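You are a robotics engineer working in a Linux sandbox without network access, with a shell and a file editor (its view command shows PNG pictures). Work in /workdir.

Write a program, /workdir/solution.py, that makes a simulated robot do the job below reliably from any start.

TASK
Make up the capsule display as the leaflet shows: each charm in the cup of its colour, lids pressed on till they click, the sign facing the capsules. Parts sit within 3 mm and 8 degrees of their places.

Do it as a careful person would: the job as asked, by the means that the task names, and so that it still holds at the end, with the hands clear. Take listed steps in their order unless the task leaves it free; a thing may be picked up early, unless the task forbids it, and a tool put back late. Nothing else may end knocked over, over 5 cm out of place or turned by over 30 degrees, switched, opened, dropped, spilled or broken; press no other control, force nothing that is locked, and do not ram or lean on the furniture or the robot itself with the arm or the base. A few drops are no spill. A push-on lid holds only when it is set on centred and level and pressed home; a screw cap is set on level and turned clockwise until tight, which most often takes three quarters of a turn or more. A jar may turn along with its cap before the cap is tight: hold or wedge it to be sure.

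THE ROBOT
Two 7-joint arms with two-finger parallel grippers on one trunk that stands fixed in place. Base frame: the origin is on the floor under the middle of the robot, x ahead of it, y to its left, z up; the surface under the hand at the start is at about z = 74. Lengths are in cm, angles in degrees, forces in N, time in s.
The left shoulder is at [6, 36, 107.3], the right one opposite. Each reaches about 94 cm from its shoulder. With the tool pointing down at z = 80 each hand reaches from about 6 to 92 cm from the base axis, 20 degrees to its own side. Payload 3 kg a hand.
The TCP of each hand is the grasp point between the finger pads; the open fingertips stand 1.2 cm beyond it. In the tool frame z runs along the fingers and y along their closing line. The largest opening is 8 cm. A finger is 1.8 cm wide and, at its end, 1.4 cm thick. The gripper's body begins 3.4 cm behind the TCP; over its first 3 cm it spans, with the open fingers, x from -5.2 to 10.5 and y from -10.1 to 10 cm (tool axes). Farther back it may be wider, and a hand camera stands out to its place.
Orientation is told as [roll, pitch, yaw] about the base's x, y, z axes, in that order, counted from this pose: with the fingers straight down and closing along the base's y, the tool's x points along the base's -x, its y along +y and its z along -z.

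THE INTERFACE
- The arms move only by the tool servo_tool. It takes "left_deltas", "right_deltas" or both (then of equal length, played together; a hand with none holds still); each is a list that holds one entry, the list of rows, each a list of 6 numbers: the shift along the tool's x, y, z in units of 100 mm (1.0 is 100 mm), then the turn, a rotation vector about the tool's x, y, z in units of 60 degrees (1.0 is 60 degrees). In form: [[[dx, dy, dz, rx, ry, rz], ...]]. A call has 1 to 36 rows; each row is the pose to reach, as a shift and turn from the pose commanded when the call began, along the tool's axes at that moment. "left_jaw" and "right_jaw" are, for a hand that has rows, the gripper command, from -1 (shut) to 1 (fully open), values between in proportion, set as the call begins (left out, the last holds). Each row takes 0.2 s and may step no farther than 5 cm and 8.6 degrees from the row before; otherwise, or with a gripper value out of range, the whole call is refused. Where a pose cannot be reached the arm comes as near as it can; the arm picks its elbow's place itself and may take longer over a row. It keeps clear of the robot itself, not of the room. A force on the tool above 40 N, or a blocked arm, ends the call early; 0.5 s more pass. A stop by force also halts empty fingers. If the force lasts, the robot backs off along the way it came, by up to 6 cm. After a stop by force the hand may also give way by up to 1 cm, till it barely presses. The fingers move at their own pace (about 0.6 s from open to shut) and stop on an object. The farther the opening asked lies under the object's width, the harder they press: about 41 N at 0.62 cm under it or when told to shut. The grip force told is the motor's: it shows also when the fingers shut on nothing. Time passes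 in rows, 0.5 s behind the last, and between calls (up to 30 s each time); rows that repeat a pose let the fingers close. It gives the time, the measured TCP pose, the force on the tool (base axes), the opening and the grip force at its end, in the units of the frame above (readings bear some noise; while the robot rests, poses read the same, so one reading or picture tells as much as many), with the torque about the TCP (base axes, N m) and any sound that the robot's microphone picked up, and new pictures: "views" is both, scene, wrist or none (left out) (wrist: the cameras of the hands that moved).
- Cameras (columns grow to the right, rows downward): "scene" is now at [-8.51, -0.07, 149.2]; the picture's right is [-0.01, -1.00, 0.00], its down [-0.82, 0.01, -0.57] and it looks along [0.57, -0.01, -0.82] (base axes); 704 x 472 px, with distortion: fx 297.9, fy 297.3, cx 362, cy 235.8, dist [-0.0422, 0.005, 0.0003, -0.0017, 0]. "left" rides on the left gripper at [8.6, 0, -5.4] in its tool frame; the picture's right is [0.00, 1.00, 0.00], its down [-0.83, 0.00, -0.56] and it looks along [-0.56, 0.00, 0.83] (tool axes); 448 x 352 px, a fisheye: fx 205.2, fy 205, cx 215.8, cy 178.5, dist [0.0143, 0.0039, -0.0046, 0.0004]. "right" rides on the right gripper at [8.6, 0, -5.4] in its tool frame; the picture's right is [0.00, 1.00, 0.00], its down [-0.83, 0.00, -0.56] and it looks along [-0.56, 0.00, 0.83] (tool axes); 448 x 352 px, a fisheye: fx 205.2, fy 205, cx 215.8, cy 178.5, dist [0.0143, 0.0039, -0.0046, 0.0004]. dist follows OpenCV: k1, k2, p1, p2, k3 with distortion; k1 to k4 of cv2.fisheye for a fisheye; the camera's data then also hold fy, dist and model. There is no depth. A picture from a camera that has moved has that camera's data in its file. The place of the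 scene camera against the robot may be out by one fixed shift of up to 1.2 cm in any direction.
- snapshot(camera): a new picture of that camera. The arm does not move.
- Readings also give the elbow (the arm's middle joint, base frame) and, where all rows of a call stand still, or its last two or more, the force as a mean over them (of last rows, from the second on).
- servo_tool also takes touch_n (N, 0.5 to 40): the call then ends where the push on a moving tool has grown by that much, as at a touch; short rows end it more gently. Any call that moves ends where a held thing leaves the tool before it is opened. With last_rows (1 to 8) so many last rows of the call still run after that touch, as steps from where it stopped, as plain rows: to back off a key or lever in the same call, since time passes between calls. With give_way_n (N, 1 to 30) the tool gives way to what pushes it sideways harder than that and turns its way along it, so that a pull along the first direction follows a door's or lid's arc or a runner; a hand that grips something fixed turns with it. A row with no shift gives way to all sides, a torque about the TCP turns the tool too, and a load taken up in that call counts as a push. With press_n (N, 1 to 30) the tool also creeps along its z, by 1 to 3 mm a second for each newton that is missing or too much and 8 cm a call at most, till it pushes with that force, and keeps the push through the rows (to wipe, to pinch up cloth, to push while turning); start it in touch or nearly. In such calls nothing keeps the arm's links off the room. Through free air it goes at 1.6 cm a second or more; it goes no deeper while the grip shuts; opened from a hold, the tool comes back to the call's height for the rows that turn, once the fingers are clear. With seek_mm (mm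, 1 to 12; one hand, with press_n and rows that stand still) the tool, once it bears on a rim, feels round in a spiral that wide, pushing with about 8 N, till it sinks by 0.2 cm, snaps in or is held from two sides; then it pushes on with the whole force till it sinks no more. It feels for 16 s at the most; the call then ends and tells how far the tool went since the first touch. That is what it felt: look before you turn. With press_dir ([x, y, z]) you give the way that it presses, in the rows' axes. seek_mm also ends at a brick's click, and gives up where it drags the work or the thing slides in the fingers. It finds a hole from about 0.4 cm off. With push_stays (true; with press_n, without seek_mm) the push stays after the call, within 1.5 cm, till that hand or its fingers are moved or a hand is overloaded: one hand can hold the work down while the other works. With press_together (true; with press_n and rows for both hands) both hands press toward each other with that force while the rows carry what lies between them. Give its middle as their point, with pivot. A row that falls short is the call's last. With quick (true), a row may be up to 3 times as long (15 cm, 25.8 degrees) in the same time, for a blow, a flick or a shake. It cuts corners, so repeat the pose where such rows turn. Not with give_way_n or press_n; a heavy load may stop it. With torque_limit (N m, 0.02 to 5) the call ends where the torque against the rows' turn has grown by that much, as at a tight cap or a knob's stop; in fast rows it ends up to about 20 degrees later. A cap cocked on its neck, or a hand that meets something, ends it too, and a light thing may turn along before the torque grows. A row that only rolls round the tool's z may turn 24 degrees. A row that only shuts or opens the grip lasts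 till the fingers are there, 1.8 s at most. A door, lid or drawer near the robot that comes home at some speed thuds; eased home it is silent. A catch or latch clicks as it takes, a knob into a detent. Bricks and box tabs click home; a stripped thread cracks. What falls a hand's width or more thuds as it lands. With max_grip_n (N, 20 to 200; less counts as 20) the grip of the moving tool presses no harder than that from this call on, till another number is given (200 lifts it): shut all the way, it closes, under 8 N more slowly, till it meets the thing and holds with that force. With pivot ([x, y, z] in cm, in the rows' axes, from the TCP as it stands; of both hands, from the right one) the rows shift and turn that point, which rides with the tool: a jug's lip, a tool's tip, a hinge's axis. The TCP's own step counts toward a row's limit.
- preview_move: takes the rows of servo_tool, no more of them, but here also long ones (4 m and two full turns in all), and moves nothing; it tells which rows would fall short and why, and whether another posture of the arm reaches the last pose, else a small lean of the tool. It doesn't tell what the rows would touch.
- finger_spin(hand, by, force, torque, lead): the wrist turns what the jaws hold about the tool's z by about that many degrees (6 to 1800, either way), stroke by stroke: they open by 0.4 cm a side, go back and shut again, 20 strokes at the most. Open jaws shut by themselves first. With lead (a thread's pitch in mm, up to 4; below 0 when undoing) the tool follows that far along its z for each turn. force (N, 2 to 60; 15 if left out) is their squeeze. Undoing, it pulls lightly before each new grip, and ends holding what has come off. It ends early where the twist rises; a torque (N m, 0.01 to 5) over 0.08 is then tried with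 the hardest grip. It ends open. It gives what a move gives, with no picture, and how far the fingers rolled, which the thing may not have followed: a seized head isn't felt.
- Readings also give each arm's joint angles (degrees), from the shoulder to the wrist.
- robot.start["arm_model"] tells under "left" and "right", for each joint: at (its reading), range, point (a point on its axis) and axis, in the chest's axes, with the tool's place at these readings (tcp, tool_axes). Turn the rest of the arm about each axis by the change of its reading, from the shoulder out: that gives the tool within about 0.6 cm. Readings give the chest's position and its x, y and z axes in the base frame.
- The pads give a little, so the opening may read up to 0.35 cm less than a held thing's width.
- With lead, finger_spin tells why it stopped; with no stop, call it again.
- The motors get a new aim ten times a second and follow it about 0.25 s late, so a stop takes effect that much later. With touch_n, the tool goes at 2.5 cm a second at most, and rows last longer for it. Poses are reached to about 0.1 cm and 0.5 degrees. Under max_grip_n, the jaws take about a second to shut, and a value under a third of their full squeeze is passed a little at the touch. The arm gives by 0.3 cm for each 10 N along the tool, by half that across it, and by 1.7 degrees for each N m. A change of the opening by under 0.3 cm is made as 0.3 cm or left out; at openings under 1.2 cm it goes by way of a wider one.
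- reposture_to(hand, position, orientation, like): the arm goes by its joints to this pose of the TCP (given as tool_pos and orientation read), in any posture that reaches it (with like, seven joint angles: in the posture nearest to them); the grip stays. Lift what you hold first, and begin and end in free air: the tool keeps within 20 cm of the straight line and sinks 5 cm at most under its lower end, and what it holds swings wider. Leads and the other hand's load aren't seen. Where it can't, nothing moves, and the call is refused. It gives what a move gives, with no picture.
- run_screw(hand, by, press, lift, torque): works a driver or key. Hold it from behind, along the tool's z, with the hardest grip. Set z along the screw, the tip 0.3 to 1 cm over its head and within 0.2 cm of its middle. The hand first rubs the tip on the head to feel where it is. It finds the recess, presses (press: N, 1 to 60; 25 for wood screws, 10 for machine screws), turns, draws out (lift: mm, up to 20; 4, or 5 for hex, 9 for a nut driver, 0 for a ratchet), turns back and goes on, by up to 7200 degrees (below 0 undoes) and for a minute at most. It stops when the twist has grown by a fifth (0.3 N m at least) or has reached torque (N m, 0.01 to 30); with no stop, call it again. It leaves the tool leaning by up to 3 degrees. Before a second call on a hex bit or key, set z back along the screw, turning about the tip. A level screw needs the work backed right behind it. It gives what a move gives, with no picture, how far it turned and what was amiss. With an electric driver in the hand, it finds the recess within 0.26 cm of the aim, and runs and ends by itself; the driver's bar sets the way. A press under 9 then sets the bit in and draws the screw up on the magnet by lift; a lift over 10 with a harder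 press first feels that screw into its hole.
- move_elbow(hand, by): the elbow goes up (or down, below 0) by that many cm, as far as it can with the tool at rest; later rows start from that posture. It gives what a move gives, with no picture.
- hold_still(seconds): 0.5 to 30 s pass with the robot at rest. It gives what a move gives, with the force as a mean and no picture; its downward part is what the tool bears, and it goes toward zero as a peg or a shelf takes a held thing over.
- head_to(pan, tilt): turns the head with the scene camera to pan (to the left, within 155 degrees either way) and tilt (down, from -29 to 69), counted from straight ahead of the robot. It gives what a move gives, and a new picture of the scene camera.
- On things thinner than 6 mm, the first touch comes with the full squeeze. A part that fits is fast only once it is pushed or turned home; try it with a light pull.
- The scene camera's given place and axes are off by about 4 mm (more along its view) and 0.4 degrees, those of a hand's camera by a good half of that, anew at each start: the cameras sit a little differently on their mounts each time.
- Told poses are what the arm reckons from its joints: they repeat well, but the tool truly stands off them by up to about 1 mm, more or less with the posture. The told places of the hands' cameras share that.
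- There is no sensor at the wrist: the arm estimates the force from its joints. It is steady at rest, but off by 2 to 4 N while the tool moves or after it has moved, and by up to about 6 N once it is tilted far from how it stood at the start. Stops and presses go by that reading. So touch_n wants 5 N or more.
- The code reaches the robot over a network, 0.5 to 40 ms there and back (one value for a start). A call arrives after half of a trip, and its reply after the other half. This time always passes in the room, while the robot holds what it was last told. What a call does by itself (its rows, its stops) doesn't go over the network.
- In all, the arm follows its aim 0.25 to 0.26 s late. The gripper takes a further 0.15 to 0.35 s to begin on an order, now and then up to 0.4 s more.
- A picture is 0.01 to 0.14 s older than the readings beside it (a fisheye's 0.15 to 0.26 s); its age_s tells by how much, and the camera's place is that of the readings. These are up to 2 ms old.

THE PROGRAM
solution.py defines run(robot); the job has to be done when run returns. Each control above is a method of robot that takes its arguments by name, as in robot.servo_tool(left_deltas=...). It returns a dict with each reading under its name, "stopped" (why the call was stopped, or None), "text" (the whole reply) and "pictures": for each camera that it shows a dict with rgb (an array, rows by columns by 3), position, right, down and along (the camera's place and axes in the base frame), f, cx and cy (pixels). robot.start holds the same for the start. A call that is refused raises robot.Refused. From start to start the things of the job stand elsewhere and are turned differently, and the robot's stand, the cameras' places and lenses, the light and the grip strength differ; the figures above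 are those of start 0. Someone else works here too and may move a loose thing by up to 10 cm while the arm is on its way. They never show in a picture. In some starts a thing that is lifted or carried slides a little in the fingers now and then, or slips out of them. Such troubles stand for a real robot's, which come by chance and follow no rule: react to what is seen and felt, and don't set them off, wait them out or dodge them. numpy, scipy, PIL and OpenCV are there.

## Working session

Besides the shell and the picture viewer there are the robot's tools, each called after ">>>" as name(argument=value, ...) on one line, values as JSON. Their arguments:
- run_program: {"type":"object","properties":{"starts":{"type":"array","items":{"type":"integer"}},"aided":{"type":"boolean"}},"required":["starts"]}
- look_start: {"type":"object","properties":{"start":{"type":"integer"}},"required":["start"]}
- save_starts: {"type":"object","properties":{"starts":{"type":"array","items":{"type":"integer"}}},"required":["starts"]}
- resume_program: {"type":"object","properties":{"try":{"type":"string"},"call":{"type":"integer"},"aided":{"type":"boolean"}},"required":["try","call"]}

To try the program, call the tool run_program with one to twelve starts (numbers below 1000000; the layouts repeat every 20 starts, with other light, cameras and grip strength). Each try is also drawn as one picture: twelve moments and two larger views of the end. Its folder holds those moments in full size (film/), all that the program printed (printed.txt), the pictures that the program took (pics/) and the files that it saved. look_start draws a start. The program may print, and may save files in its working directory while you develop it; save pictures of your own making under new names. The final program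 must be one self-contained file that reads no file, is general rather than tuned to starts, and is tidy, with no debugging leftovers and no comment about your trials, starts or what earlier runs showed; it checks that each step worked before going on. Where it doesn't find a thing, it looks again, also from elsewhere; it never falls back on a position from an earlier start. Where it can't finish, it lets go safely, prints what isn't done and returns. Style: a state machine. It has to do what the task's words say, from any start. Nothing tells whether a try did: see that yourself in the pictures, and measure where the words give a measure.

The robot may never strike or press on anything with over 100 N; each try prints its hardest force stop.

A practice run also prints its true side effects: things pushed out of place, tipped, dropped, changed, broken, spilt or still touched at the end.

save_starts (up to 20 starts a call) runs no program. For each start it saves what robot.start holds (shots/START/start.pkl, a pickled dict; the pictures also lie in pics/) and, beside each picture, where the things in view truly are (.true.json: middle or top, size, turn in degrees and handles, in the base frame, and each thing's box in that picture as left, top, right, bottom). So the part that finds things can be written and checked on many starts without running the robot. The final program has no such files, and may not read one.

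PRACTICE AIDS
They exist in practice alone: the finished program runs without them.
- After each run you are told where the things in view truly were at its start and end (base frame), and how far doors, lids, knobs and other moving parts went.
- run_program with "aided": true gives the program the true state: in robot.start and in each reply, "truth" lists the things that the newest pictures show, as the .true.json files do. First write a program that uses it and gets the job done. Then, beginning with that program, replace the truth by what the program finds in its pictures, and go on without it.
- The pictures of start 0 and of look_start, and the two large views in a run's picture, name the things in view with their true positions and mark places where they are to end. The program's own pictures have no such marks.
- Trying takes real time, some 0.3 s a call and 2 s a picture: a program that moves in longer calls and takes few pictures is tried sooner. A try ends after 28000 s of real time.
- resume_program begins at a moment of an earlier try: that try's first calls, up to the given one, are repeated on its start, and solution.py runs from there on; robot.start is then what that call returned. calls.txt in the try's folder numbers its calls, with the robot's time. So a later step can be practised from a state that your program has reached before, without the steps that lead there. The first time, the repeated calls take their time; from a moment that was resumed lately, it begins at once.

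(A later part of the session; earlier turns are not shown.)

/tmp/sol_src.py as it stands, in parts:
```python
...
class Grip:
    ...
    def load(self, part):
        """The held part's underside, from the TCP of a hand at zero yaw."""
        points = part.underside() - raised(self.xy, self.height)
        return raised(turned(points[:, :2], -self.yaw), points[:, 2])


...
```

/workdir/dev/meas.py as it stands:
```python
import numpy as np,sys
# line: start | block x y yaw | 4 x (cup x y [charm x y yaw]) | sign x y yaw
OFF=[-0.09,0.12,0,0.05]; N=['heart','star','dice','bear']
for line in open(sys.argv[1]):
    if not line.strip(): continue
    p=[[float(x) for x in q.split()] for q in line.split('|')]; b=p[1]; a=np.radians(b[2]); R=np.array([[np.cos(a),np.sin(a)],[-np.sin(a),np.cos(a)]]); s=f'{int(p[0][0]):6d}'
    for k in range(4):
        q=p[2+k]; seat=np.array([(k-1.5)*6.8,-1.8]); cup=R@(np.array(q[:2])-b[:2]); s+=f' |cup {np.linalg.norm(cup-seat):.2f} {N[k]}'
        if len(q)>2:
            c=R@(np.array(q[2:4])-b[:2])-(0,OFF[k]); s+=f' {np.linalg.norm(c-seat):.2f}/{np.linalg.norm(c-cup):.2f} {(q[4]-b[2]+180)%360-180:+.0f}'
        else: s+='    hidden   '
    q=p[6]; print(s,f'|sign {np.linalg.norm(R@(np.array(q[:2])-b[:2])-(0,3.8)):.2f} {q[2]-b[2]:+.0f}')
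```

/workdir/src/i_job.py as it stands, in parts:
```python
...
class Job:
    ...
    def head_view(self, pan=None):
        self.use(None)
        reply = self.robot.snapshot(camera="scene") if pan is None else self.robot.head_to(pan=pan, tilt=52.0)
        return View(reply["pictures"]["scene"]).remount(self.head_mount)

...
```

>>> run_program(starts=[60200,61301,62402,63503,64604,65705,66806,67907,68008,69109,70210,71311])

```text
start 60200: the program ran to its end; ended at 887 s after 476 calls; force stops 0; side effects: none; picture: runs/047_start60200/film.png
truly, at the start (base frame, cm): capsule display block middle [53.0, 15.2, 75.2], turned -90.0 degrees; capsule cup middle [31.1, 11.8, 75.3], turned 173.0 degrees; heart charm middle [37.2, -6.3, 74.6], turned 31.0 degrees; capsule cup middle [30.6, 19.3, 75.3], turned 88.0 degrees; star charm middle [43.1, -4.1, 74.6], turned 62.0 degrees; capsule cup middle [43.9, 34.6, 75.3], turned -32.0 degrees; dice charm middle [61.5, 13.3, 74.8], turned -133.0 degrees; capsule cup middle [61.6, 35.0, 75.3], turned 69.0 degrees; bear charm middle [42.5, 12.2, 74.6], turned -138.0 degrees; capsule sign middle [42.9, -17.1, 78.8], turned -65.0 degrees; capsule lid middle [28.5, 2.4, 75.3], turned 81.0 degrees; capsule lid middle [39.3, 6.0, 75.3], turned -5.0 degrees; capsule lid middle [51.1, -6.3, 75.3], turned 112.0 degrees; capsule lid middle [27.7, -20.2, 75.3], turned -53.0 degrees; sign rest middle [42.9, -17.1, 75.1], turned -65.0 degrees; leaflet middle [76.1, 8.3, 87.3], turned -90.0 degrees
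truly, at the end (base frame, cm): capsule display block middle [47.7, 31.1, 75.2], turned -66.0 degrees; capsule cup middle [42.0, 39.6, 76.7], turned -157.0 degrees; heart charm middle [42.3, 39.7, 76.4], turned -67.0 degrees; capsule cup middle [44.8, 33.5, 76.7], turned 132.0 degrees; star charm middle [44.9, 33.5, 76.4], turned -65.0 degrees; capsule cup middle [47.5, 27.2, 76.7], turned -9.0 degrees; dice charm middle [47.5, 27.1, 76.6], turned -67.0 degrees; capsule cup middle [50.3, 20.9, 76.7], turned 97.0 degrees; bear charm middle [50.4, 20.9, 76.4], turned -60.0 degrees; capsule sign middle [51.2, 32.5, 79.6], turned -66.0 degrees; capsule lid middle [47.5, 27.2, 78.9], turned 103.0 degrees; capsule lid middle [42.0, 39.6, 79.0], turned 17.0 degrees; capsule lid middle [44.8, 33.5, 79.0], turned 97.0 degrees; capsule lid middle [50.3, 20.9, 79.0], turned -23.0 degrees; screw-on key ring middle [39.9, 51.5, 77.0], turned -90.0 degrees; star bead middle [40.0, 56.2, 75.4], turned -90.0 degrees
The display is made up.

start 61301: the program ran to its end; ended at 800 s after 410 calls; force stops 0; side effects: none; picture: runs/047_start61301/film.png
truly, at the start (base frame, cm): capsule display block middle [48.4, 5.5, 75.2], turned -91.0 degrees; capsule cup middle [36.8, -5.8, 75.3], turned 152.0 degrees; heart charm middle [29.7, -2.1, 74.6], turned 28.0 degrees; capsule cup middle [55.5, 24.4, 75.3], turned 69.0 degrees; star charm middle [36.7, 4.4, 74.6], turned 123.0 degrees; capsule cup middle [38.1, 27.3, 75.3], turned -179.0 degrees; dice charm middle [32.0, -17.4, 74.8], turned -58.0 degrees; capsule cup middle [60.5, 33.4, 75.3], turned 122.0 degrees; bear charm middle [53.6, 36.3, 74.6], turned 177.0 degrees; capsule sign middle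 [49.8, -23.0, 78.8], turned -74.0 degrees; capsule lid middle [39.1, -15.5, 75.3], turned -92.0 degrees; capsule lid middle [59.3, -11.7, 75.3], turned -105.0 degrees; capsule lid middle [29.2, -24.9, 75.3], turned 171.0 degrees; capsule lid middle [40.5, -25.9, 75.3], turned 87.0 degrees; bead loop middle [89.9, 29.5, 104.1], turned -86.0 degrees; bead loop middle [89.9, 38.5, 104.1], turned -91.0 degrees
truly, at the end (base frame, cm): capsule display block middle [48.4, 5.4, 75.2], turned -91.0 degrees; capsule cup middle [46.9, 15.6, 76.7], turned 149.0 degrees; heart charm middle [46.8, 15.7, 76.4], turned -92.0 degrees; capsule cup middle [46.8, 8.9, 76.7], turned 69.0 degrees; star charm middle [46.8, 8.9, 76.4], turned -91.0 degrees; capsule cup middle [46.6, 2.0, 76.7], turned -180.0 degrees; dice charm middle [46.7, 2.2, 76.6], turned -91.0 degrees; capsule cup middle [46.5, -4.7, 76.7], turned 122.0 degrees; bear charm middle [46.6, -4.7, 76.4], turned -93.0 degrees; capsule sign middle [52.2, 5.3, 79.6], turned -91.0 degrees; capsule lid middle [46.8, 8.9, 79.0], turned -93.0 degrees; capsule lid middle [46.8, 15.6, 79.0], turned -47.0 degrees; capsule lid middle [46.5, -4.7, 79.0], turned 135.0 degrees; capsule lid middle [46.6, 2.0, 78.9], turned 95.0 degrees; screw-on key ring middle [39.9, 46.5, 77.0], turned -90.0 degrees; star bead middle [40.0, 51.2, 75.4], turned -90.0 degrees
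The display is made up.

start 62402: the program ran to its end; ended at 834 s after 409 calls; force stops 0; side effects: none; picture: runs/047_start62402/film.png
truly, at the start (base frame, cm): capsule display block middle [55.2, 9.9, 75.2], turned 92.0 degrees; capsule cup middle [32.6, 42.1, 75.3], turned 158.0 degrees; heart charm middle [38.4, 19.8, 74.6], turned 27.0 degrees; capsule cup middle [39.8, 12.9, 75.3], turned 67.0 degrees; star charm middle [55.9, 29.3, 74.6], turned -173.0 degrees; capsule cup middle [31.3, 19.6, 75.3], turned 107.0 degrees; dice charm middle [38.2, 5.2, 74.8], turned 172.0 degrees; capsule cup middle [42.0, 34.7, 75.3], turned -91.0 degrees; bear charm middle [36.8, 28.7, 74.6], turned 13.0 degrees; capsule sign middle [57.8, -11.5, 78.8], turned -60.0 degrees; capsule lid middle [41.6, -17.9, 75.3], turned -59.0 degrees; capsule lid middle [37.2, -26.4, 75.3], turned 108.0 degrees; capsule lid middle [40.2, -0.7, 75.3], turned -60.0 degrees; capsule lid middle [34.2, -10.1, 75.3], turned 177.0 degrees; leaflet middle [77.5, -3.4, 87.3], turned -82.0 degrees; sign rest middle [57.8, -11.5, 75.1], turned -60.0 degrees
truly, at the end (base frame, cm): capsule display block middle [55.2, 9.9, 75.2], turned 92.0 degrees; capsule cup middle [57.5, -0.2, 76.7], turned 170.0 degrees; capsule cup middle [57.2, 6.5, 76.7], turned 69.0 degrees; star charm middle [57.1, 6.6, 76.4], turned 92.0 degrees; capsule cup middle [56.9, 13.3, 76.7], turned 89.0 degrees; dice charm middle [56.9, 13.4, 76.6], turned 90.0 degrees; capsule cup middle [56.6, 20.1, 76.7], turned -89.0 degrees; bear charm middle [56.5, 20.1, 76.4], turned 92.0 degrees; capsule sign middle [51.4, 9.9, 79.6], turned 92.0 degrees; capsule lid middle [56.9, 13.3, 79.0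], turned -57.0 degrees; capsule lid middle [56.6, 20.0, 79.0], turned 108.0 degrees; capsule lid middle [57.5, -0.2, 79.0], turned -58.0 degrees; capsule lid middle [57.2, 6.5, 79.0], turned 178.0 degrees; screw-on key ring middle [44.9, 46.5, 77.0], turned -90.0 degrees; star bead middle [45.0, 51.2, 75.4], turned -90.0 degrees; flower bead middle [44.9, 55.8, 75.4], turned -90.0 degrees
The display is made up.

start 63503: the program ran to its end; ended at 724 s after 378 calls; force stops 0; side effects: none; picture: runs/047_start63503/film.png
truly, at the start (base frame, cm): capsule display block middle [69.3, -6.5, 75.2], turned -77.0 degrees; capsule cup middle [48.4, 0.5, 75.3], turned 46.0 degrees; heart charm middle [43.3, 14.0, 74.6], turned 48.0 degrees; capsule cup middle [45.1, 31.4, 75.3], turned -172.0 degrees; star charm middle [50.2, 15.9, 74.6], turned -34.0 degrees; capsule cup middle [56.9, 18.1, 75.3], turned 106.0 degrees; dice charm middle [41.6, -36.7, 74.8], turned 162.0 degrees; capsule cup middle [61.1, 26.2, 75.3], turned 15.0 degrees; bear charm middle [50.1, -20.0, 74.6], turned -167.0 degrees; capsule sign middle [70.7, -30.3, 78.8], turned -74.0 degrees; capsule lid middle [50.0, -25.8, 75.3], turned 16.0 degrees; capsule lid middle [47.3, -35.8, 75.3], turned 163.0 degrees; capsule lid middle [55.4, -13.5, 75.3], turned -76.0 degrees; capsule lid middle [60.3, -31.3, 75.3], turned 41.0 degrees; sign rest middle [70.7, -30.3, 75.1], turned -74.0 degrees; screw-on key ring middle [54.9, 36.5, 77.0], turned -90.0 degrees
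truly, at the end (base frame, cm): capsule display block middle [69.4, -6.4, 75.2], turned -77.0 degrees; capsule cup middle [65.4, 3.1, 76.7], turned 49.0 degrees; heart charm middle [65.3, 3.1, 76.4], turned -77.0 degrees; capsule cup middle [66.9, -3.5, 76.7], turned 160.0 degrees; star charm middle [67.1, -3.5, 76.4], turned -76.0 degrees; capsule cup middle [68.4, -10.1, 76.7], turned 79.0 degrees; dice charm middle [68.5, -10.2, 76.6], turned -77.0 degrees; capsule cup middle [69.9, -16.7, 76.7], turned 8.0 degrees; bear charm middle [70.0, -16.6, 76.4], turned -75.0 degrees; capsule sign middle [73.1, -5.6, 79.6], turned -77.0 degrees; capsule lid middle [66.9, -3.5, 78.9], turned 8.0 degrees; capsule lid middle [69.9, -16.7, 78.9], turned 156.0 degrees; capsule lid middle [65.4, 3.2, 79.0], turned -80.0 degrees; capsule lid middle [68.4, -10.1, 79.0], turned 15.0 degrees; letter bead middle [54.9, 50.4, 75.6], turned -95.0 degrees; flower bead middle [54.9, 45.8, 75.4], turned -90.0 degrees
The display is made up.

start 64604: the program ran to its end; ended at 971 s after 495 calls; force stops 0; side effects: none; picture: runs/047_start64604/film.png
truly, at the start (base frame, cm): capsule display block middle [49.5, 1.0, 75.2], turned -90.0 degrees; capsule cup middle [36.1, 25.3, 75.3], turned -170.0 degrees; heart charm middle [46.9, 18.5, 74.6], turned 83.0 degrees; capsule cup middle [32.1, 15.8, 75.3], turned -152.0 degrees; star charm middle [58.4, -12.7, 74.6], turned -135.0 degrees; capsule cup middle [35.2, 34.7, 75.3], turned -86.0 degrees; dice charm middle [51.9, -16.5, 74.8], turned -151.0 degrees; capsule cup middle [46.2, 28.8, 75.3], turned -139.0 degrees; bear charm middle [52.6, 21.2, 74.6], turned 14.0 degrees; capsule sign middle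 [54.6, -24.4, 78.8], turned -85.0 degrees; capsule lid middle [33.5, -6.0, 75.3], turned -14.0 degrees; capsule lid middle [34.8, -18.5, 75.3], turned -158.0 degrees; capsule lid middle [35.2, -28.6, 75.3], turned -113.0 degrees; capsule lid middle [55.4, -34.9, 75.3], turned -174.0 degrees; sign rest middle [54.6, -24.4, 75.1], turned -85.0 degrees; leaflet middle [76.4, -9.1, 87.3], turned -78.0 degrees
truly, at the end (base frame, cm): capsule display block middle [49.6, 0.8, 75.2], turned -90.0 degrees; capsule cup middle [47.9, 11.1, 76.7], turned -170.0 degrees; heart charm middle [47.7, 11.1, 76.4], turned -90.0 degrees; capsule cup middle [47.8, 4.2, 76.7], turned -154.0 degrees; star charm middle [48.0, 4.3, 76.4], turned -88.0 degrees; capsule cup middle [47.9, -2.6, 76.7], turned -66.0 degrees; dice charm middle [47.9, -2.5, 76.6], turned -91.0 degrees; capsule cup middle [47.7, -9.4, 76.7], turned -139.0 degrees; bear charm middle [47.8, -9.3, 76.4], turned -89.0 degrees; capsule sign middle [53.4, 0.8, 79.6], turned -90.0 degrees; capsule lid middle [47.9, 11.2, 79.0], turned -15.0 degrees; capsule lid middle [47.8, 4.2, 79.0], turned -158.0 degrees; capsule lid middle [47.9, -2.6, 78.9], turned -113.0 degrees; capsule lid middle [47.7, -9.4, 78.9], turned -176.0 degrees; letter bead middle [39.9, 55.4, 75.6], turned -95.0 degrees; flower bead middle [39.9, 50.8, 75.4], turned -90.0 degrees
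The display is made up.

start 65705: the program ran to its end; ended at 755 s after 387 calls; force stops 0; side effects: none; picture: runs/047_start65705/film.png
truly, at the start (base frame, cm): capsule display block middle [54.5, -4.2, 75.2], turned -89.0 degrees; capsule cup middle [62.7, 28.8, 75.3], turned -171.0 degrees; heart charm middle [43.1, -6.3, 74.6], turned 41.0 degrees; capsule cup middle [64.9, -11.1, 75.3], turned -161.0 degrees; star charm middle [43.8, -0.7, 74.6], turned -70.0 degrees; capsule cup middle [46.7, 17.6, 75.3], turned 36.0 degrees; dice charm middle [52.2, -30.8, 74.8], turned 89.0 degrees; capsule cup middle [41.0, 6.0, 75.3], turned 45.0 degrees; bear charm middle [36.7, 25.2, 74.6], turned 51.0 degrees; capsule sign middle [63.0, -32.5, 78.8], turned -62.0 degrees; capsule lid middle [33.9, -12.1, 75.3], turned 66.0 degrees; capsule lid middle [33.9, -33.1, 75.3], turned -35.0 degrees; capsule lid middle [58.0, -22.5, 75.3], turned 0.0 degrees; capsule lid middle [41.3, -20.6, 75.3], turned -92.0 degrees; bead loop middle [94.9, 19.5, 104.1], turned -86.0 degrees; bead loop middle [94.9, 28.5, 104.1], turned -91.0 degrees
truly, at the end (base frame, cm): capsule display block middle [54.5, -4.2, 75.2], turned -89.0 degrees; capsule cup middle [52.6, 6.0, 76.7], turned -172.0 degrees; heart charm middle [52.5, 5.9, 76.4], turned -89.0 degrees; capsule cup middle [52.6, -0.9, 76.7], turned 160.0 degrees; star charm middle [52.9, -0.8, 76.4], turned -90.0 degrees; capsule cup middle [52.8, -7.7, 76.7], turned 36.0 degrees; dice charm middle [52.7, -7.8, 76.6], turned -88.0 degrees; capsule cup middle [52.8, -14.4, 76.7], turned 36.0 degrees; bear charm middle [53.0, -14.5, 76.4], turned -90.0 degrees; capsule sign middle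 [58.3, -4.1, 79.6], turned -89.0 degrees; capsule lid middle [52.6, -0.9, 79.0], turned 65.0 degrees; capsule lid middle [52.8, -14.5, 79.0], turned -35.0 degrees; capsule lid middle [52.6, 6.0, 79.0], turned -1.0 degrees; capsule lid middle [52.8, -7.7, 79.0], turned -92.0 degrees; letter bead middle [44.9, 50.4, 75.6], turned -95.0 degrees; flower bead middle [44.9, 45.8, 75.4], turned -90.0 degrees
Setback in carry (cup of the pink capsule): stopped in row 12 (left hand): the held thing left the tool
Setback in locate (charm of the green capsule): it found no way there
Setback in approach (charm of the green capsule): the arm fell short
The display is made up.

start 66806: the program ran to its end; ended at 782 s after 394 calls; force stops 0; side effects: none; picture: runs/047_start66806/film.png
truly, at the start (base frame, cm): capsule display block middle [64.0, -10.6, 75.2], turned 100.0 degrees; capsule cup middle [59.5, 22.8, 75.3], turned -8.0 degrees; heart charm middle [49.1, -4.2, 74.6], turned 65.0 degrees; capsule cup middle [48.4, -13.2, 75.3], turned -107.0 degrees; star charm middle [74.5, 8.2, 74.6], turned -37.0 degrees; capsule cup middle [38.8, 5.1, 75.3], turned 124.0 degrees; dice charm middle [52.1, -39.5, 74.8], turned 151.0 degrees; capsule cup middle [37.9, 24.2, 75.3], turned -9.0 degrees; bear charm middle [53.1, 5.6, 74.6], turned 166.0 degrees; capsule sign middle [67.5, -35.4, 78.8], turned -69.0 degrees; capsule lid middle [48.8, -21.3, 75.3], turned 73.0 degrees; capsule lid middle [40.1, -22.4, 75.3], turned -63.0 degrees; capsule lid middle [54.9, -31.3, 75.3], turned -69.0 degrees; capsule lid middle [42.5, -30.8, 75.3], turned -84.0 degrees; sign rest middle [67.5, -35.4, 75.1], turned -69.0 degrees; screw-on key ring middle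 [49.9, 31.5, 77.0], turned -90.0 degrees
truly, at the end (base frame, cm): capsule display block middle [64.0, -10.6, 75.2], turned 100.0 degrees; capsule cup middle [67.6, -20.3, 76.7], turned -8.0 degrees; heart charm middle [67.7, -20.3, 76.4], turned 100.0 degrees; capsule cup middle [66.3, -13.7, 76.7], turned -106.0 degrees; star charm middle [66.2, -13.7, 76.4], turned 101.0 degrees; capsule cup middle [65.2, -6.9, 76.7], turned 123.0 degrees; dice charm middle [65.2, -6.9, 76.6], turned 100.0 degrees; capsule cup middle [64.0, -0.3, 76.7], turned -9.0 degrees; bear charm middle [63.9, -0.2, 76.4], turned 100.0 degrees; capsule sign middle [60.2, -11.2, 79.6], turned 100.0 degrees; capsule lid middle [67.6, -20.3, 79.0], turned 62.0 degrees; capsule lid middle [64.0, -0.2, 79.0], turned -64.0 degrees; capsule lid middle [66.3, -13.6, 79.0], turned -67.0 degrees; capsule lid middle [65.2, -6.9, 78.9], turned -84.0 degrees; letter bead middle [49.9, 45.4, 75.6], turned -95.0 degrees; flower bead middle [49.9, 40.8, 75.4], turned -90.0 degrees
The display is made up.

start 67907: the program ran to its end; ended at 755 s after 373 calls; force stops 0; side effects: none; picture: runs/047_start67907/film.png
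truly, at the start (base frame, cm): capsule display block middle [59.5, -9.0, 75.2], turned -90.0 degrees; capsule cup middle [50.1, 11.3, 75.3], turned 88.0 degrees; heart charm middle [42.5, -14.8, 74.6], turned -160.0 degrees; capsule cup middle [69.9, -10.0, 75.3], turned 127.0 degrees; star charm middle [36.5, -24.8, 74.6], turned -72.0 degrees; capsule cup middle [47.4, 20.7, 75.3], turned 180.0 degrees; dice charm middle [55.4, -27.0, 74.8], turned 38.0 degrees; capsule cup middle [56.2, 19.3, 75.3], turned -143.0 degrees; bear charm middle [41.4, 17.8, 74.6], turned -160.0 degrees; capsule sign middle [67.0, -38.3, 78.8], turned -103.0 degrees; capsule lid middle [43.8, -22.8, 75.3], turned 16.0 degrees; capsule lid middle [45.9, -0.2, 75.3], turned 77.0 degrees; capsule lid middle [58.1, -35.3, 75.3], turned -33.0 degrees; capsule lid middle [59.2, -43.0, 75.3], turned 0.0 degrees; leaflet middle [87.8, -17.5, 87.3], turned -98.0 degrees; cracked bead middle [61.1, 31.6, 75.6], turned -95.0 degrees
truly, at the end (base frame, cm): capsule display block middle [59.5, -9.0, 75.2], turned -90.0 degrees; capsule cup middle [57.8, 1.2, 76.7], turned 88.0 degrees; heart charm middle [57.7, 1.2, 76.4], turned -89.0 degrees; capsule cup middle [57.7, -5.5, 76.7], turned 87.0 degrees; star charm middle [57.9, -5.5, 76.4], turned -89.0 degrees; capsule cup middle [57.8, -12.3, 76.7], turned -169.0 degrees; dice charm middle [57.8, -12.3, 76.6], turned -89.0 degrees; capsule cup middle [57.7, -19.2, 76.7], turned -135.0 degrees; bear charm middle [57.8, -19.2, 76.4], turned -92.0 degrees; capsule sign middle [63.3, -8.9, 79.6], turned -90.0 degrees; capsule lid middle [57.7, -5.6, 79.0], turned 15.0 degrees; capsule lid middle [57.8, 1.2, 79.0], turned 76.0 degrees; capsule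 lid middle [57.8, -12.3, 78.9], turned -42.0 degrees; capsule lid middle [57.7, -19.2, 78.9], turned 8.0 degrees; letter bead middle [49.9, 45.4, 75.6], turned -95.0 degrees; flower bead middle [49.9, 40.8, 75.4], turned -90.0 degrees
The display is made up.

start 68008: the program ran to its end; ended at 748 s after 398 calls; force stops 0; side effects: none; picture: runs/047_start68008/film.png
truly, at the start (base frame, cm): capsule display block middle [50.3, 0.8, 75.2], turned -92.0 degrees; capsule cup middle [37.0, 20.0, 75.3], turned 158.0 degrees; heart charm middle [26.0, 10.3, 74.6], turned -34.0 degrees; capsule cup middle [27.9, 17.7, 75.3], turned -5.0 degrees; star charm middle [35.6, -5.8, 74.6], turned 118.0 degrees; capsule cup middle [27.0, -4.1, 75.3], turned 147.0 degrees; dice charm middle [40.9, -2.2, 74.8], turned 41.0 degrees; capsule cup middle [33.7, 6.8, 75.3], turned -134.0 degrees; bear charm middle [51.4, -16.7, 74.6], turned 42.0 degrees; capsule sign middle [56.9, -28.0, 78.8], turned -88.0 degrees; capsule lid middle [38.6, -12.3, 75.3], turned -16.0 degrees; capsule lid middle [35.1, -20.2, 75.3], turned 81.0 degrees; capsule lid middle [38.6, -28.3, 75.3], turned -104.0 degrees; capsule lid middle [60.7, -18.0, 75.3], turned -95.0 degrees; leaflet middle [74.8, 14.8, 87.3], turned -99.0 degrees; bead cluster keyring middle [89.9, -45.0, 104.3], turned -96.0 degrees
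truly, at the end (base frame, cm): capsule display block middle [50.3, 0.7, 75.2], turned -92.0 degrees; capsule cup middle [48.9, 11.0, 76.7], turned 160.0 degrees; heart charm middle [48.8, 10.9, 76.4], turned -94.0 degrees; capsule cup middle [48.6, 4.2, 76.7], turned -7.0 degrees; star charm middle [48.9, 4.2, 76.4], turned -91.0 degrees; capsule cup middle [48.4, -2.7, 76.7], turned 145.0 degrees; dice charm middle [48.4, -2.7, 76.6], turned -92.0 degrees; capsule cup middle [48.2, -9.4, 76.7], turned -135.0 degrees; bear charm middle [48.3, -9.5, 76.4], turned -92.0 degrees; capsule sign middle [54.1, 0.7, 79.6], turned -92.0 degrees; capsule lid middle [48.9, 11.0, 79.0], turned -8.0 degrees; capsule lid middle [48.4, -2.7, 79.0], turned 75.0 degrees; capsule lid middle [48.1, -9.5, 79.0], turned -107.0 degrees; capsule lid middle [48.6, 4.2, 78.9], turned -77.0 degrees; letter bead middle [39.9, 55.4, 75.6], turned -95.0 degrees; flower bead middle [39.9, 50.8, 75.4], turned -90.0 degrees
The display is made up.

start 69109: the program ran to its end; ended at 822 s after 426 calls; force stops 0; side effects: none; picture: runs/047_start69109/film.png
truly, at the start (base frame, cm): capsule display block middle [49.5, 6.0, 75.2], turned -90.0 degrees; capsule cup middle [41.3, 34.3, 75.3], turned 167.0 degrees; heart charm middle [27.9, 5.1, 74.6], turned 4.0 degrees; capsule cup middle [36.1, 13.3, 75.3], turned 99.0 degrees; star charm middle [61.5, 8.2, 74.6], turned 176.0 degrees; capsule cup middle [37.9, 21.5, 75.3], turned -94.0 degrees; dice charm middle [28.2, 14.5, 74.8], turned 107.0 degrees; capsule cup middle [45.8, 25.7, 75.3], turned -18.0 degrees; bear charm middle [27.0, 21.7, 74.6], turned 9.0 degrees; capsule sign middle [46.9, -19.2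, 78.8], turned -70.0 degrees; capsule lid middle [28.3, -14.1, 75.3], turned -152.0 degrees; capsule lid middle [59.9, -12.5, 75.3], turned -90.0 degrees; capsule lid middle [36.1, 2.8, 75.3], turned -37.0 degrees; capsule lid middle [36.6, -28.1, 75.3], turned 163.0 degrees; sign rest middle [46.9, -19.2, 75.1], turned -70.0 degrees; screw-on key ring middle [39.9, 46.5, 77.0], turned -90.0 degrees
truly, at the end (base frame, cm): capsule display block middle [49.5, 5.9, 75.2], turned -90.0 degrees; capsule cup middle [47.7, 16.1, 76.7], turned 167.0 degrees; heart charm middle [47.7, 16.2, 76.4], turned -90.0 degrees; capsule cup middle [47.8, 9.3, 76.7], turned 99.0 degrees; star charm middle [47.9, 9.4, 76.4], turned -89.0 degrees; capsule cup middle [47.8, 2.7, 76.7], turned -72.0 degrees; dice charm middle [47.8, 2.6, 76.6], turned -88.0 degrees; capsule cup middle [47.8, -4.2, 76.7], turned -46.0 degrees; bear charm middle [47.9, -4.3, 76.4], turned -89.0 degrees; capsule sign middle [53.3, 6.0, 79.6], turned -90.0 degrees; capsule lid middle [47.8, 2.7, 79.0], turned -153.0 degrees; capsule lid middle [47.8, 9.4, 79.0], turned -48.0 degrees; capsule lid middle [47.7, 16.2, 79.0], turned -38.0 degrees; capsule lid middle [47.8, -4.2, 79.0], turned 163.0 degrees; screw-on key ring middle [39.9, 46.5, 77.0], turned -90.0 degrees; star bead middle [40.0, 51.2, 75.4], turned -90.0 degrees
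Setback in carry (cup of the blue capsule): stopped in row 20 (left hand): the held thing left the tool
Setback in carry (cup of the green capsule): stopped in row 15 (left hand): the held thing left the tool
The display is made up.

start 70210: the program ran to its end; ended at 876 s after 426 calls; force stops 0; side effects: none; picture: runs/047_start70210/film.png
truly, at the start (base frame, cm): capsule display block middle [47.1, -1.8, 75.2], turned 92.0 degrees; capsule cup middle [35.7, 28.8, 75.3], turned 101.0 degrees; heart charm middle [57.9, 7.3, 74.6], turned 94.0 degrees; capsule cup middle [33.0, 16.6, 75.3], turned -15.0 degrees; star charm middle [34.2, -14.0, 74.6], turned -69.0 degrees; capsule cup middle [24.1, 11.6, 75.3], turned -47.0 degrees; dice charm middle [43.2, -31.9, 74.8], turned 169.0 degrees; capsule cup middle [53.8, 23.2, 75.3], turned -147.0 degrees; bear charm middle [42.4, 27.7, 74.6], turned -144.0 degrees; capsule sign middle [42.6, -23.9, 78.8], turned -82.0 degrees; capsule lid middle [25.4, -3.1, 75.3], turned -96.0 degrees; capsule lid middle [32.2, 5.1, 75.3], turned -78.0 degrees; capsule lid middle [32.6, -3.8, 75.3], turned 88.0 degrees; capsule lid middle [33.2, -36.6, 75.3], turned 69.0 degrees; sign rest middle [42.6, -23.9, 75.1], turned -82.0 degrees; leaflet middle [74.6, -5.2, 87.3], turned -85.0 degrees
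truly, at the end (base frame, cm): capsule display block middle [47.1, -2.0, 75.2], turned 92.0 degrees; capsule cup middle [49.3, -12.1, 76.7], turned 76.0 degrees; heart charm middle [49.4, -12.0, 76.4], turned 91.0 degrees; capsule cup middle [49.0, -5.3, 76.7], turned -13.0 degrees; star charm middle [49.0, -5.3, 76.4], turned 92.0 degrees; capsule cup middle [48.9, 1.6, 76.7], turned -46.0 degrees; dice charm middle [48.8, 1.5, 76.6], turned 91.0 degrees; capsule cup middle [48.7, 8.3, 76.7], turned -145.0 degrees; bear charm middle [48.6, 8.2, 76.4], turned 91.0 degrees; capsule sign middle [43.4, -2.0, 79.6], turned 92.0 degrees; capsule lid middle [48.9, 1.6, 78.9], turned -103.0 degrees; capsule lid middle [49.0, -5.3, 78.9], turned -75.0 degrees; capsule lid middle [49.3, -12.1, 78.9], turned 39.0 degrees; capsule lid middle [48.7, 8.3, 79.0], turned 61.0 degrees; letter bead middle [39.9, 50.4, 75.6], turned -95.0 degrees; spare bead middle [45.5, 50.4, 75.6], turned -89.0 degrees
The display is made up.

start 71311: the program ran to its end; ended at 744 s after 373 calls; force stops 0; side effects: none; picture: runs/047_start71311/film.png
truly, at the start (base frame, cm): capsule display block middle [54.4, 11.0, 75.2], turned 90.0 degrees; capsule cup middle [49.2, 33.3, 75.3], turned -85.0 degrees; heart charm middle [42.5, 6.2, 74.6], turned -43.0 degrees; capsule cup middle [35.5, 5.4, 75.3], turned -86.0 degrees; star charm middle [30.8, -9.5, 74.6], turned 114.0 degrees; capsule cup middle [31.7, 12.8, 75.3], turned 126.0 degrees; dice charm middle [42.0, -1.2, 74.8], turned -76.0 degrees; capsule cup middle [39.8, 23.9, 75.3], turned -113.0 degrees; bear charm middle [33.1, 41.0, 74.6], turned 82.0 degrees; capsule sign middle [48.4, -18.3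, 78.8], turned -85.0 degrees; capsule lid middle [28.6, -23.5, 75.3], turned 121.0 degrees; capsule lid middle [66.2, -25.3, 75.3], turned -96.0 degrees; capsule lid middle [38.3, -12.2, 75.3], turned 158.0 degrees; capsule lid middle [37.1, -24.4, 75.3], turned 59.0 degrees; sign rest middle [48.4, -18.3, 75.1], turned -85.0 degrees; leaflet middle [74.8, 11.5, 87.3], turned -86.0 degrees
truly, at the end (base frame, cm): capsule display block middle [54.4, 10.8, 75.2], turned 90.0 degrees; capsule cup middle [56.3, 0.6, 76.7], turned -85.0 degrees; capsule cup middle [56.1, 7.4, 76.7], turned -106.0 degrees; star charm middle [56.0, 7.4, 76.4], turned 90.0 degrees; capsule cup middle [56.1, 14.1, 76.7], turned 126.0 degrees; dice charm middle [56.2, 14.2, 76.6], turned 91.0 degrees; capsule cup middle [56.1, 21.0, 76.7], turned -112.0 degrees; bear charm middle [56.1, 21.0, 76.4], turned 91.0 degrees; capsule sign middle [50.6, 10.8, 79.6], turned 90.0 degrees; capsule lid middle [56.1, 21.0, 78.9], turned 121.0 degrees; capsule lid middle [56.1, 14.1, 79.0], turned -95.0 degrees; capsule lid middle [56.3, 0.5, 79.0], turned 159.0 degrees; capsule lid middle [56.1, 7.4, 79.0], turned 78.0 degrees; screw-on key ring middle [39.9, 46.5, 77.0], turned -90.0 degrees; star bead middle [40.0, 51.2, 75.4], turned -90.0 degrees; flower bead middle [39.9, 55.8, 75.4], turned -90.0 degrees
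The display is made up.
```

View /workdir/runs/047_start60200/film.png

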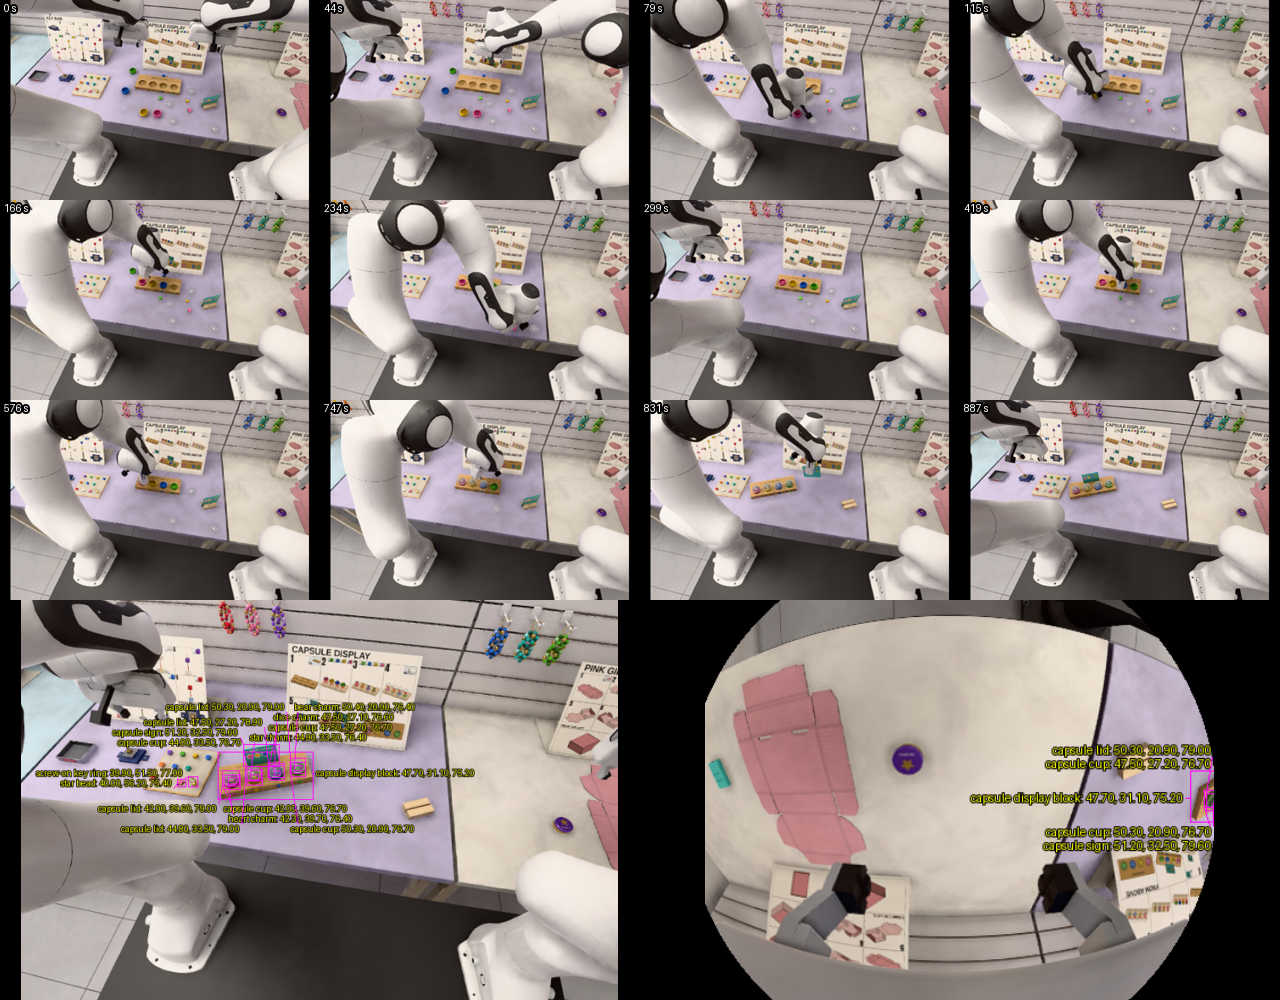

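```bash
cd /workdir && cp solution.py dev/final_047.py && cat > dev/e047.txt <<'EOF'
60200|47.7 31.1 -66|42.0 39.6 42.3 39.7 -67|44.8 33.5 44.9 33.5 -65|47.5 27.2 47.5 27.1 -67|50.3 20.9 50.4 20.9 -60|51.2 32.5 -66
61301|48.4 5.4 -91|46.9 15.6 46.8 15.7 -92|46.8 8.9 46.8 8.9 -91|46.6 2.0 46.7 2.2 -91|46.5 -4.7 46.6 -4.7 -93|52.2 5.3 -91
62402|55.2 9.9 92|57.5 -0.2|57.2 6.5 57.1 6.6 92|56.9 13.3 56.9 13.4 90|56.6 20.1 56.5 20.1 92|51.4 9.9 92
63503|69.4 -6.4 -77|65.4 3.1 65.3 3.1 -77|66.9 -3.5 67.1 -3.5 -76|68.4 -10.1 68.5 -10.2 -77|69.9 -16.7 70.0 -16.6 -75|73.1 -5.6 -77
64604|49.6 0.8 -90|47.9 11.1 47.7 11.1 -90|47.8 4.2 48.0 4.3 -88|47.9 -2.6 47.9 -2.5 -91|47.7 -9.4 47.8 -9.3 -89|53.4 0.8 -90
65705|54.5 -4.2 -89|52.6 6.0 52.5 5.9 -89|52.6 -0.9 52.9 -0.8 -90|52.8 -7.7 52.7 -7.8 -88|52.8 -14.4 53.0 -14.5 -90|58.3 -4.1 -89
66806|64.0 -10.6 100|67.6 -20.3 67.7 -20.3 100|66.3 -13.7 66.2 -13.7 101|65.2 -6.9 65.2 -6.9 100|64.0 -0.3 63.9 -0.2 100|60.2 -11.2 100
67907|59.5 -9.0 -90|57.8 1.2 57.7 1.2 -89|57.7 -5.5 57.9 -5.5 -89|57.8 -12.3 57.8 -12.3 -89|57.7 -19.2 57.8 -19.2 -92|63.3 -8.9 -90
68008|50.3 0.7 -92|48.9 11.0 48.8 10.9 -94|48.6 4.2 48.9 4.2 -91|48.4 -2.7 48.4 -2.7 -92|48.2 -9.4 48.3 -9.5 -92|54.1 0.7 -92
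69109|49.5 5.9 -90|47.7 16.1 47.7 16.2 -90|47.8 9.3 47.9 9.4 -89|47.8 2.7 47.8 2.6 -88|47.8 -4.2 47.9 -4.3 -89|53.3 6.0 -90
70210|47.1 -2.0 92|49.3 -12.1 49.4 -12.0 91|49.0 -5.3 49.0 -5.3 92|48.9 1.6 48.8 1.5 91|48.7 8.3 48.6 8.2 91|43.4 -2.0 92
71311|54.4 10.8 90|56.3 0.6|56.1 7.4 56.0 7.4 90|56.1 14.1 56.2 14.2 91|56.1 21.0 56.1 21.0 91|50.6 10.8 90
EOF
python dev/meas.py dev/e047.txt; ls runs/047_start60200 runs/047_start60200/film; ls runs/047_start60200/pics | wc -l; head -3 runs/047_start60200/calls.txt | cut -c1-250
```

```text
 60200 |cup 0.13 heart 0.48/0.41 -1 |cup 0.13 star 0.12/0.05 +1 |cup 0.09 dice 0.17/0.10 -1 |cup 0.18 bear 0.23/0.06 +6 |sign 0.15 +0
 61301 |cup 0.13 heart 0.13/0.10 -1 |cup 0.16 star 0.07/0.12 +0 |cup 0.07 dice 0.23/0.22 +0 |cup 0.10 bear 0.14/0.05 -2 |sign 0.03 +0
 62402 |cup 0.15 heart    hidden    |cup 0.10 star 0.11/0.11 +0 |cup 0.06 dice 0.04/0.10 -2 |cup 0.07 bear 0.11/0.05 +0 |sign 0.13 +0
 63503 |cup 0.06 heart 0.04/0.02 +0 |cup 0.02 star 0.11/0.09 +1 |cup 0.02 dice 0.12/0.14 +0 |cup 0.06 bear 0.13/0.10 +2 |sign 0.05 +0
 64604 |cup 0.14 heart 0.10/0.11 +0 |cup 0.00 star 0.13/0.13 +2 |cup 0.10 dice 0.14/0.10 -1 |cup 0.10 bear 0.11/0.11 +1 |sign 0.00 +0
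 65705 |cup 0.08 heart 0.09/0.10 +0 |cup 0.08 star 0.14/0.20 -1 |cup 0.08 dice 0.18/0.14 +1 |cup 0.08 bear 0.10/0.18 -1 |sign 0.03 +0
 66806 |cup 0.06 heart 0.07/0.02 +0 |cup 0.09 star 0.06/0.03 +1 |cup 0.04 dice 0.04/0.00 +0 |cup 0.06 bear 0.07/0.12 +0 |sign 0.08 +0
 67907 |cup 0.10 heart 0.09/0.01 +1 |cup 0.10 star 0.13/0.08 +1 |cup 0.14 dice 0.14/0.00 +1 |cup 0.00 bear 0.05/0.05 -2 |sign 0.10 +0
 68008 |cup 0.06 heart 0.07/0.10 -2 |cup 0.04 star 0.17/0.18 +1 |cup 0.07 dice 0.07/0.00 +0 |cup 0.06 bear 0.12/0.11 +0 |sign 0.13 +0
 69109 |cup 0.00 heart 0.13/0.13 +0 |cup 0.10 star 0.13/0.10 +1 |cup 0.22 dice 0.14/0.10 +2 |cup 0.14 bear 0.15/0.11 +1 |sign 0.10 +0
 70210 |cup 0.05 heart 0.14/0.10 -1 |cup 0.04 star 0.11/0.12 +0 |cup 0.18 dice 0.04/0.14 -1 |cup 0.16 bear 0.12/0.11 -1 |sign 0.16 +0
 71311 |cup 0.10 heart    hidden    |cup 0.10 star 0.08/0.02 +0 |cup 0.14 dice 0.00/0.14 +1 |cup 0.10 bear 0.05/0.05 +1 |sign 0.00 +0
runs/047_start60200:
calls.txt
film
film.png
pics
printed.txt
solution.py

runs/047_start60200/film:
00_0s.png
01_44s.png
02_79s.png
03_115s.png
04_166s.png
05_234s.png
06_299s.png
07_419s.png
08_576s.png
09_747s.png
10_831s.png
11_887s.png
222
1 3.5 s servo_tool
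2 8.3 s servo_tool
3 10.2 s reposture_to
```

```bash
cd /workdir && awk '$2>735' runs/047_start60200/calls.txt | tr '\n' ';' | sed 's/ s / /g; s/servo_tool/sv/g; s/snapshot/SNAP/g'; echo; ls runs/047_start60200/pics | tail -44 | grep png | tr '\n' ' '; cat dev/mont.py
```

```text
388 735.2 sv;389 735.2 SNAP;390 737.5 sv;391 739.9 sv;392 743.6 sv;393 745.3 sv;394 747.5 sv;395 747.5 SNAP;396 749.9 sv;397 752.4 sv;398 756.1 sv;399 757.8 sv;400 760.1 sv;401 760.2 SNAP;402 763.1 sv;403 763.1 SNAP;404 765.1 sv;405 765.1 SNAP;406 767.3 sv;407 767.3 SNAP;408 769.1 sv;409 769.8 sv;410 771.9 sv;411 774.4 sv;412 779.3 sv;413 779.3 SNAP;414 780.3 sv;415 781.6 sv;416 782.9 sv;417 784.2 sv;418 785.9 sv;419 787.4 sv;420 790.0 sv;421 790.0 SNAP;422 793.2 sv;423 794.8 sv;424 796.3 sv;425 797.5 sv;426 799.0 sv;427 801.8 sv;428 801.8 SNAP;429 805.7 sv;430 805.7 SNAP;431 810.0 sv;432 810.0 SNAP;433 811.3 sv;434 812.0 sv;435 815.0 sv;436 817.5 sv;437 819.4 sv;438 819.4 SNAP;439 823.8 sv;440 823.8 SNAP;441 828.3 sv;442 828.4 SNAP;443 830.6 sv;444 830.6 SNAP;445 835.4 sv;446 835.4 SNAP;447 839.0 sv;448 839.0 SNAP;449 843.2 sv;450 844.5 sv;451 845.2 sv;452 846.3 sv;453 847.8 sv;454 849.9 sv;455 852.9 sv;456 854.4 sv;457 855.3 sv;458 857.8 sv;459 857.8 SNAP;460 859.1 sv;461 859.1 SNAP;462 860.1 sv;463 860.8 sv;464 862.5 sv;465 864.0 sv;466 864.7 sv;467 866.0 sv;468 868.1 sv;469 870.0 sv;470 872.7 sv;471 874.4 sv;472 877.0 sv;473 879.7 sv;474 883.8 sv;475 883.9 SNAP;476 887.2 sv;
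416_left.png 425_left.png 436_left.png 443_left.png 449_left.png 451_left.png 453_left.png 455_left.png 461_left.png 470_left.png 477_left.png 479_left.png 481_left.png 487_left.png 489_left.png 491_left.png 494_left.png 496_scene.png 498_left.png 509_left.png 511_left.png 526_left.png import sys,pickle,cv2,numpy as np
# usage: mont.py log.pkl out idx,idx,... scale cols [rot]
log=pickle.load(open(sys.argv[1],'rb')); idx=[int(i) for i in sys.argv[3].split(',')]; sc=float(sys.argv[4]); cols=int(sys.argv[5])
ims=[]
for i in idx:
    im=log[i]['pic']['rgb'][...,::-1]
    if len(sys.argv)>6: im=im[::-1,::-1]
    im=cv2.resize(np.ascontiguousarray(im),(int(448*sc),int(352*sc)),interpolation=cv2.INTER_CUBIC)
    cv2.putText(im,f"{i} {log[i].get('tag','')}",(5,22),0,0.7,(0,0,255),2); ims.append(im)
while len(ims)%cols: ims.append(ims[0]*0)
cv2.imwrite(sys.argv[2],np.vstack([np.hstack(ims[k:k+cols]) for k in range(0,len(ims),cols)]))
```

```bash
cd /workdir && cat > dev/m2.py <<'EOF'
import sys,cv2,numpy as np,json,glob,os
# usage: m2.py RUN out first last [cols]
d=f'/workdir/runs/{sys.argv[1]}/pics'; a,b=int(sys.argv[3]),int(sys.argv[4]); cols=int(sys.argv[5]) if len(sys.argv)>5 else 4
ims=[]
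for f in sorted(glob.glob(d+'/*.png')):
    n=int(os.path.basename(f)[:3])
    if a<=n<=b:
        im=cv2.resize(cv2.imread(f),(448,352)); j=json.load(open(f[:-4]+'.json'))
        cv2.putText(im,f"{n} {np.round(j['position'],1)}",(5,18),0,0.55,(0,0,255),2); ims.append(im)
while len(ims)%cols: ims.append(ims[0]*0)
cv2.imwrite(sys.argv[2],np.vstack([np.hstack(ims[k:k+cols]) for k in range(0,len(ims),cols)]))
EOF
python dev/m2.py 047_start60200 v/a.png 470 511; cat runs/047_start60200/pics/487_left.json | cut -c1-600
```

```text
{"position": [39.3, -9.37, 88.38], "right": [0.9047, 0.426, 0.0035], "down": [0.3497, -0.7473, 0.5651], "along": [0.2434, -0.51, -0.8251], "f": 205.2, "cx": 215.8, "cy": 178.5, "fy": 205.0, "dist": [0.0143, 0.0039, -0.0046, 0.0004], "model": "fisheye", "age_s": 0.232}
```

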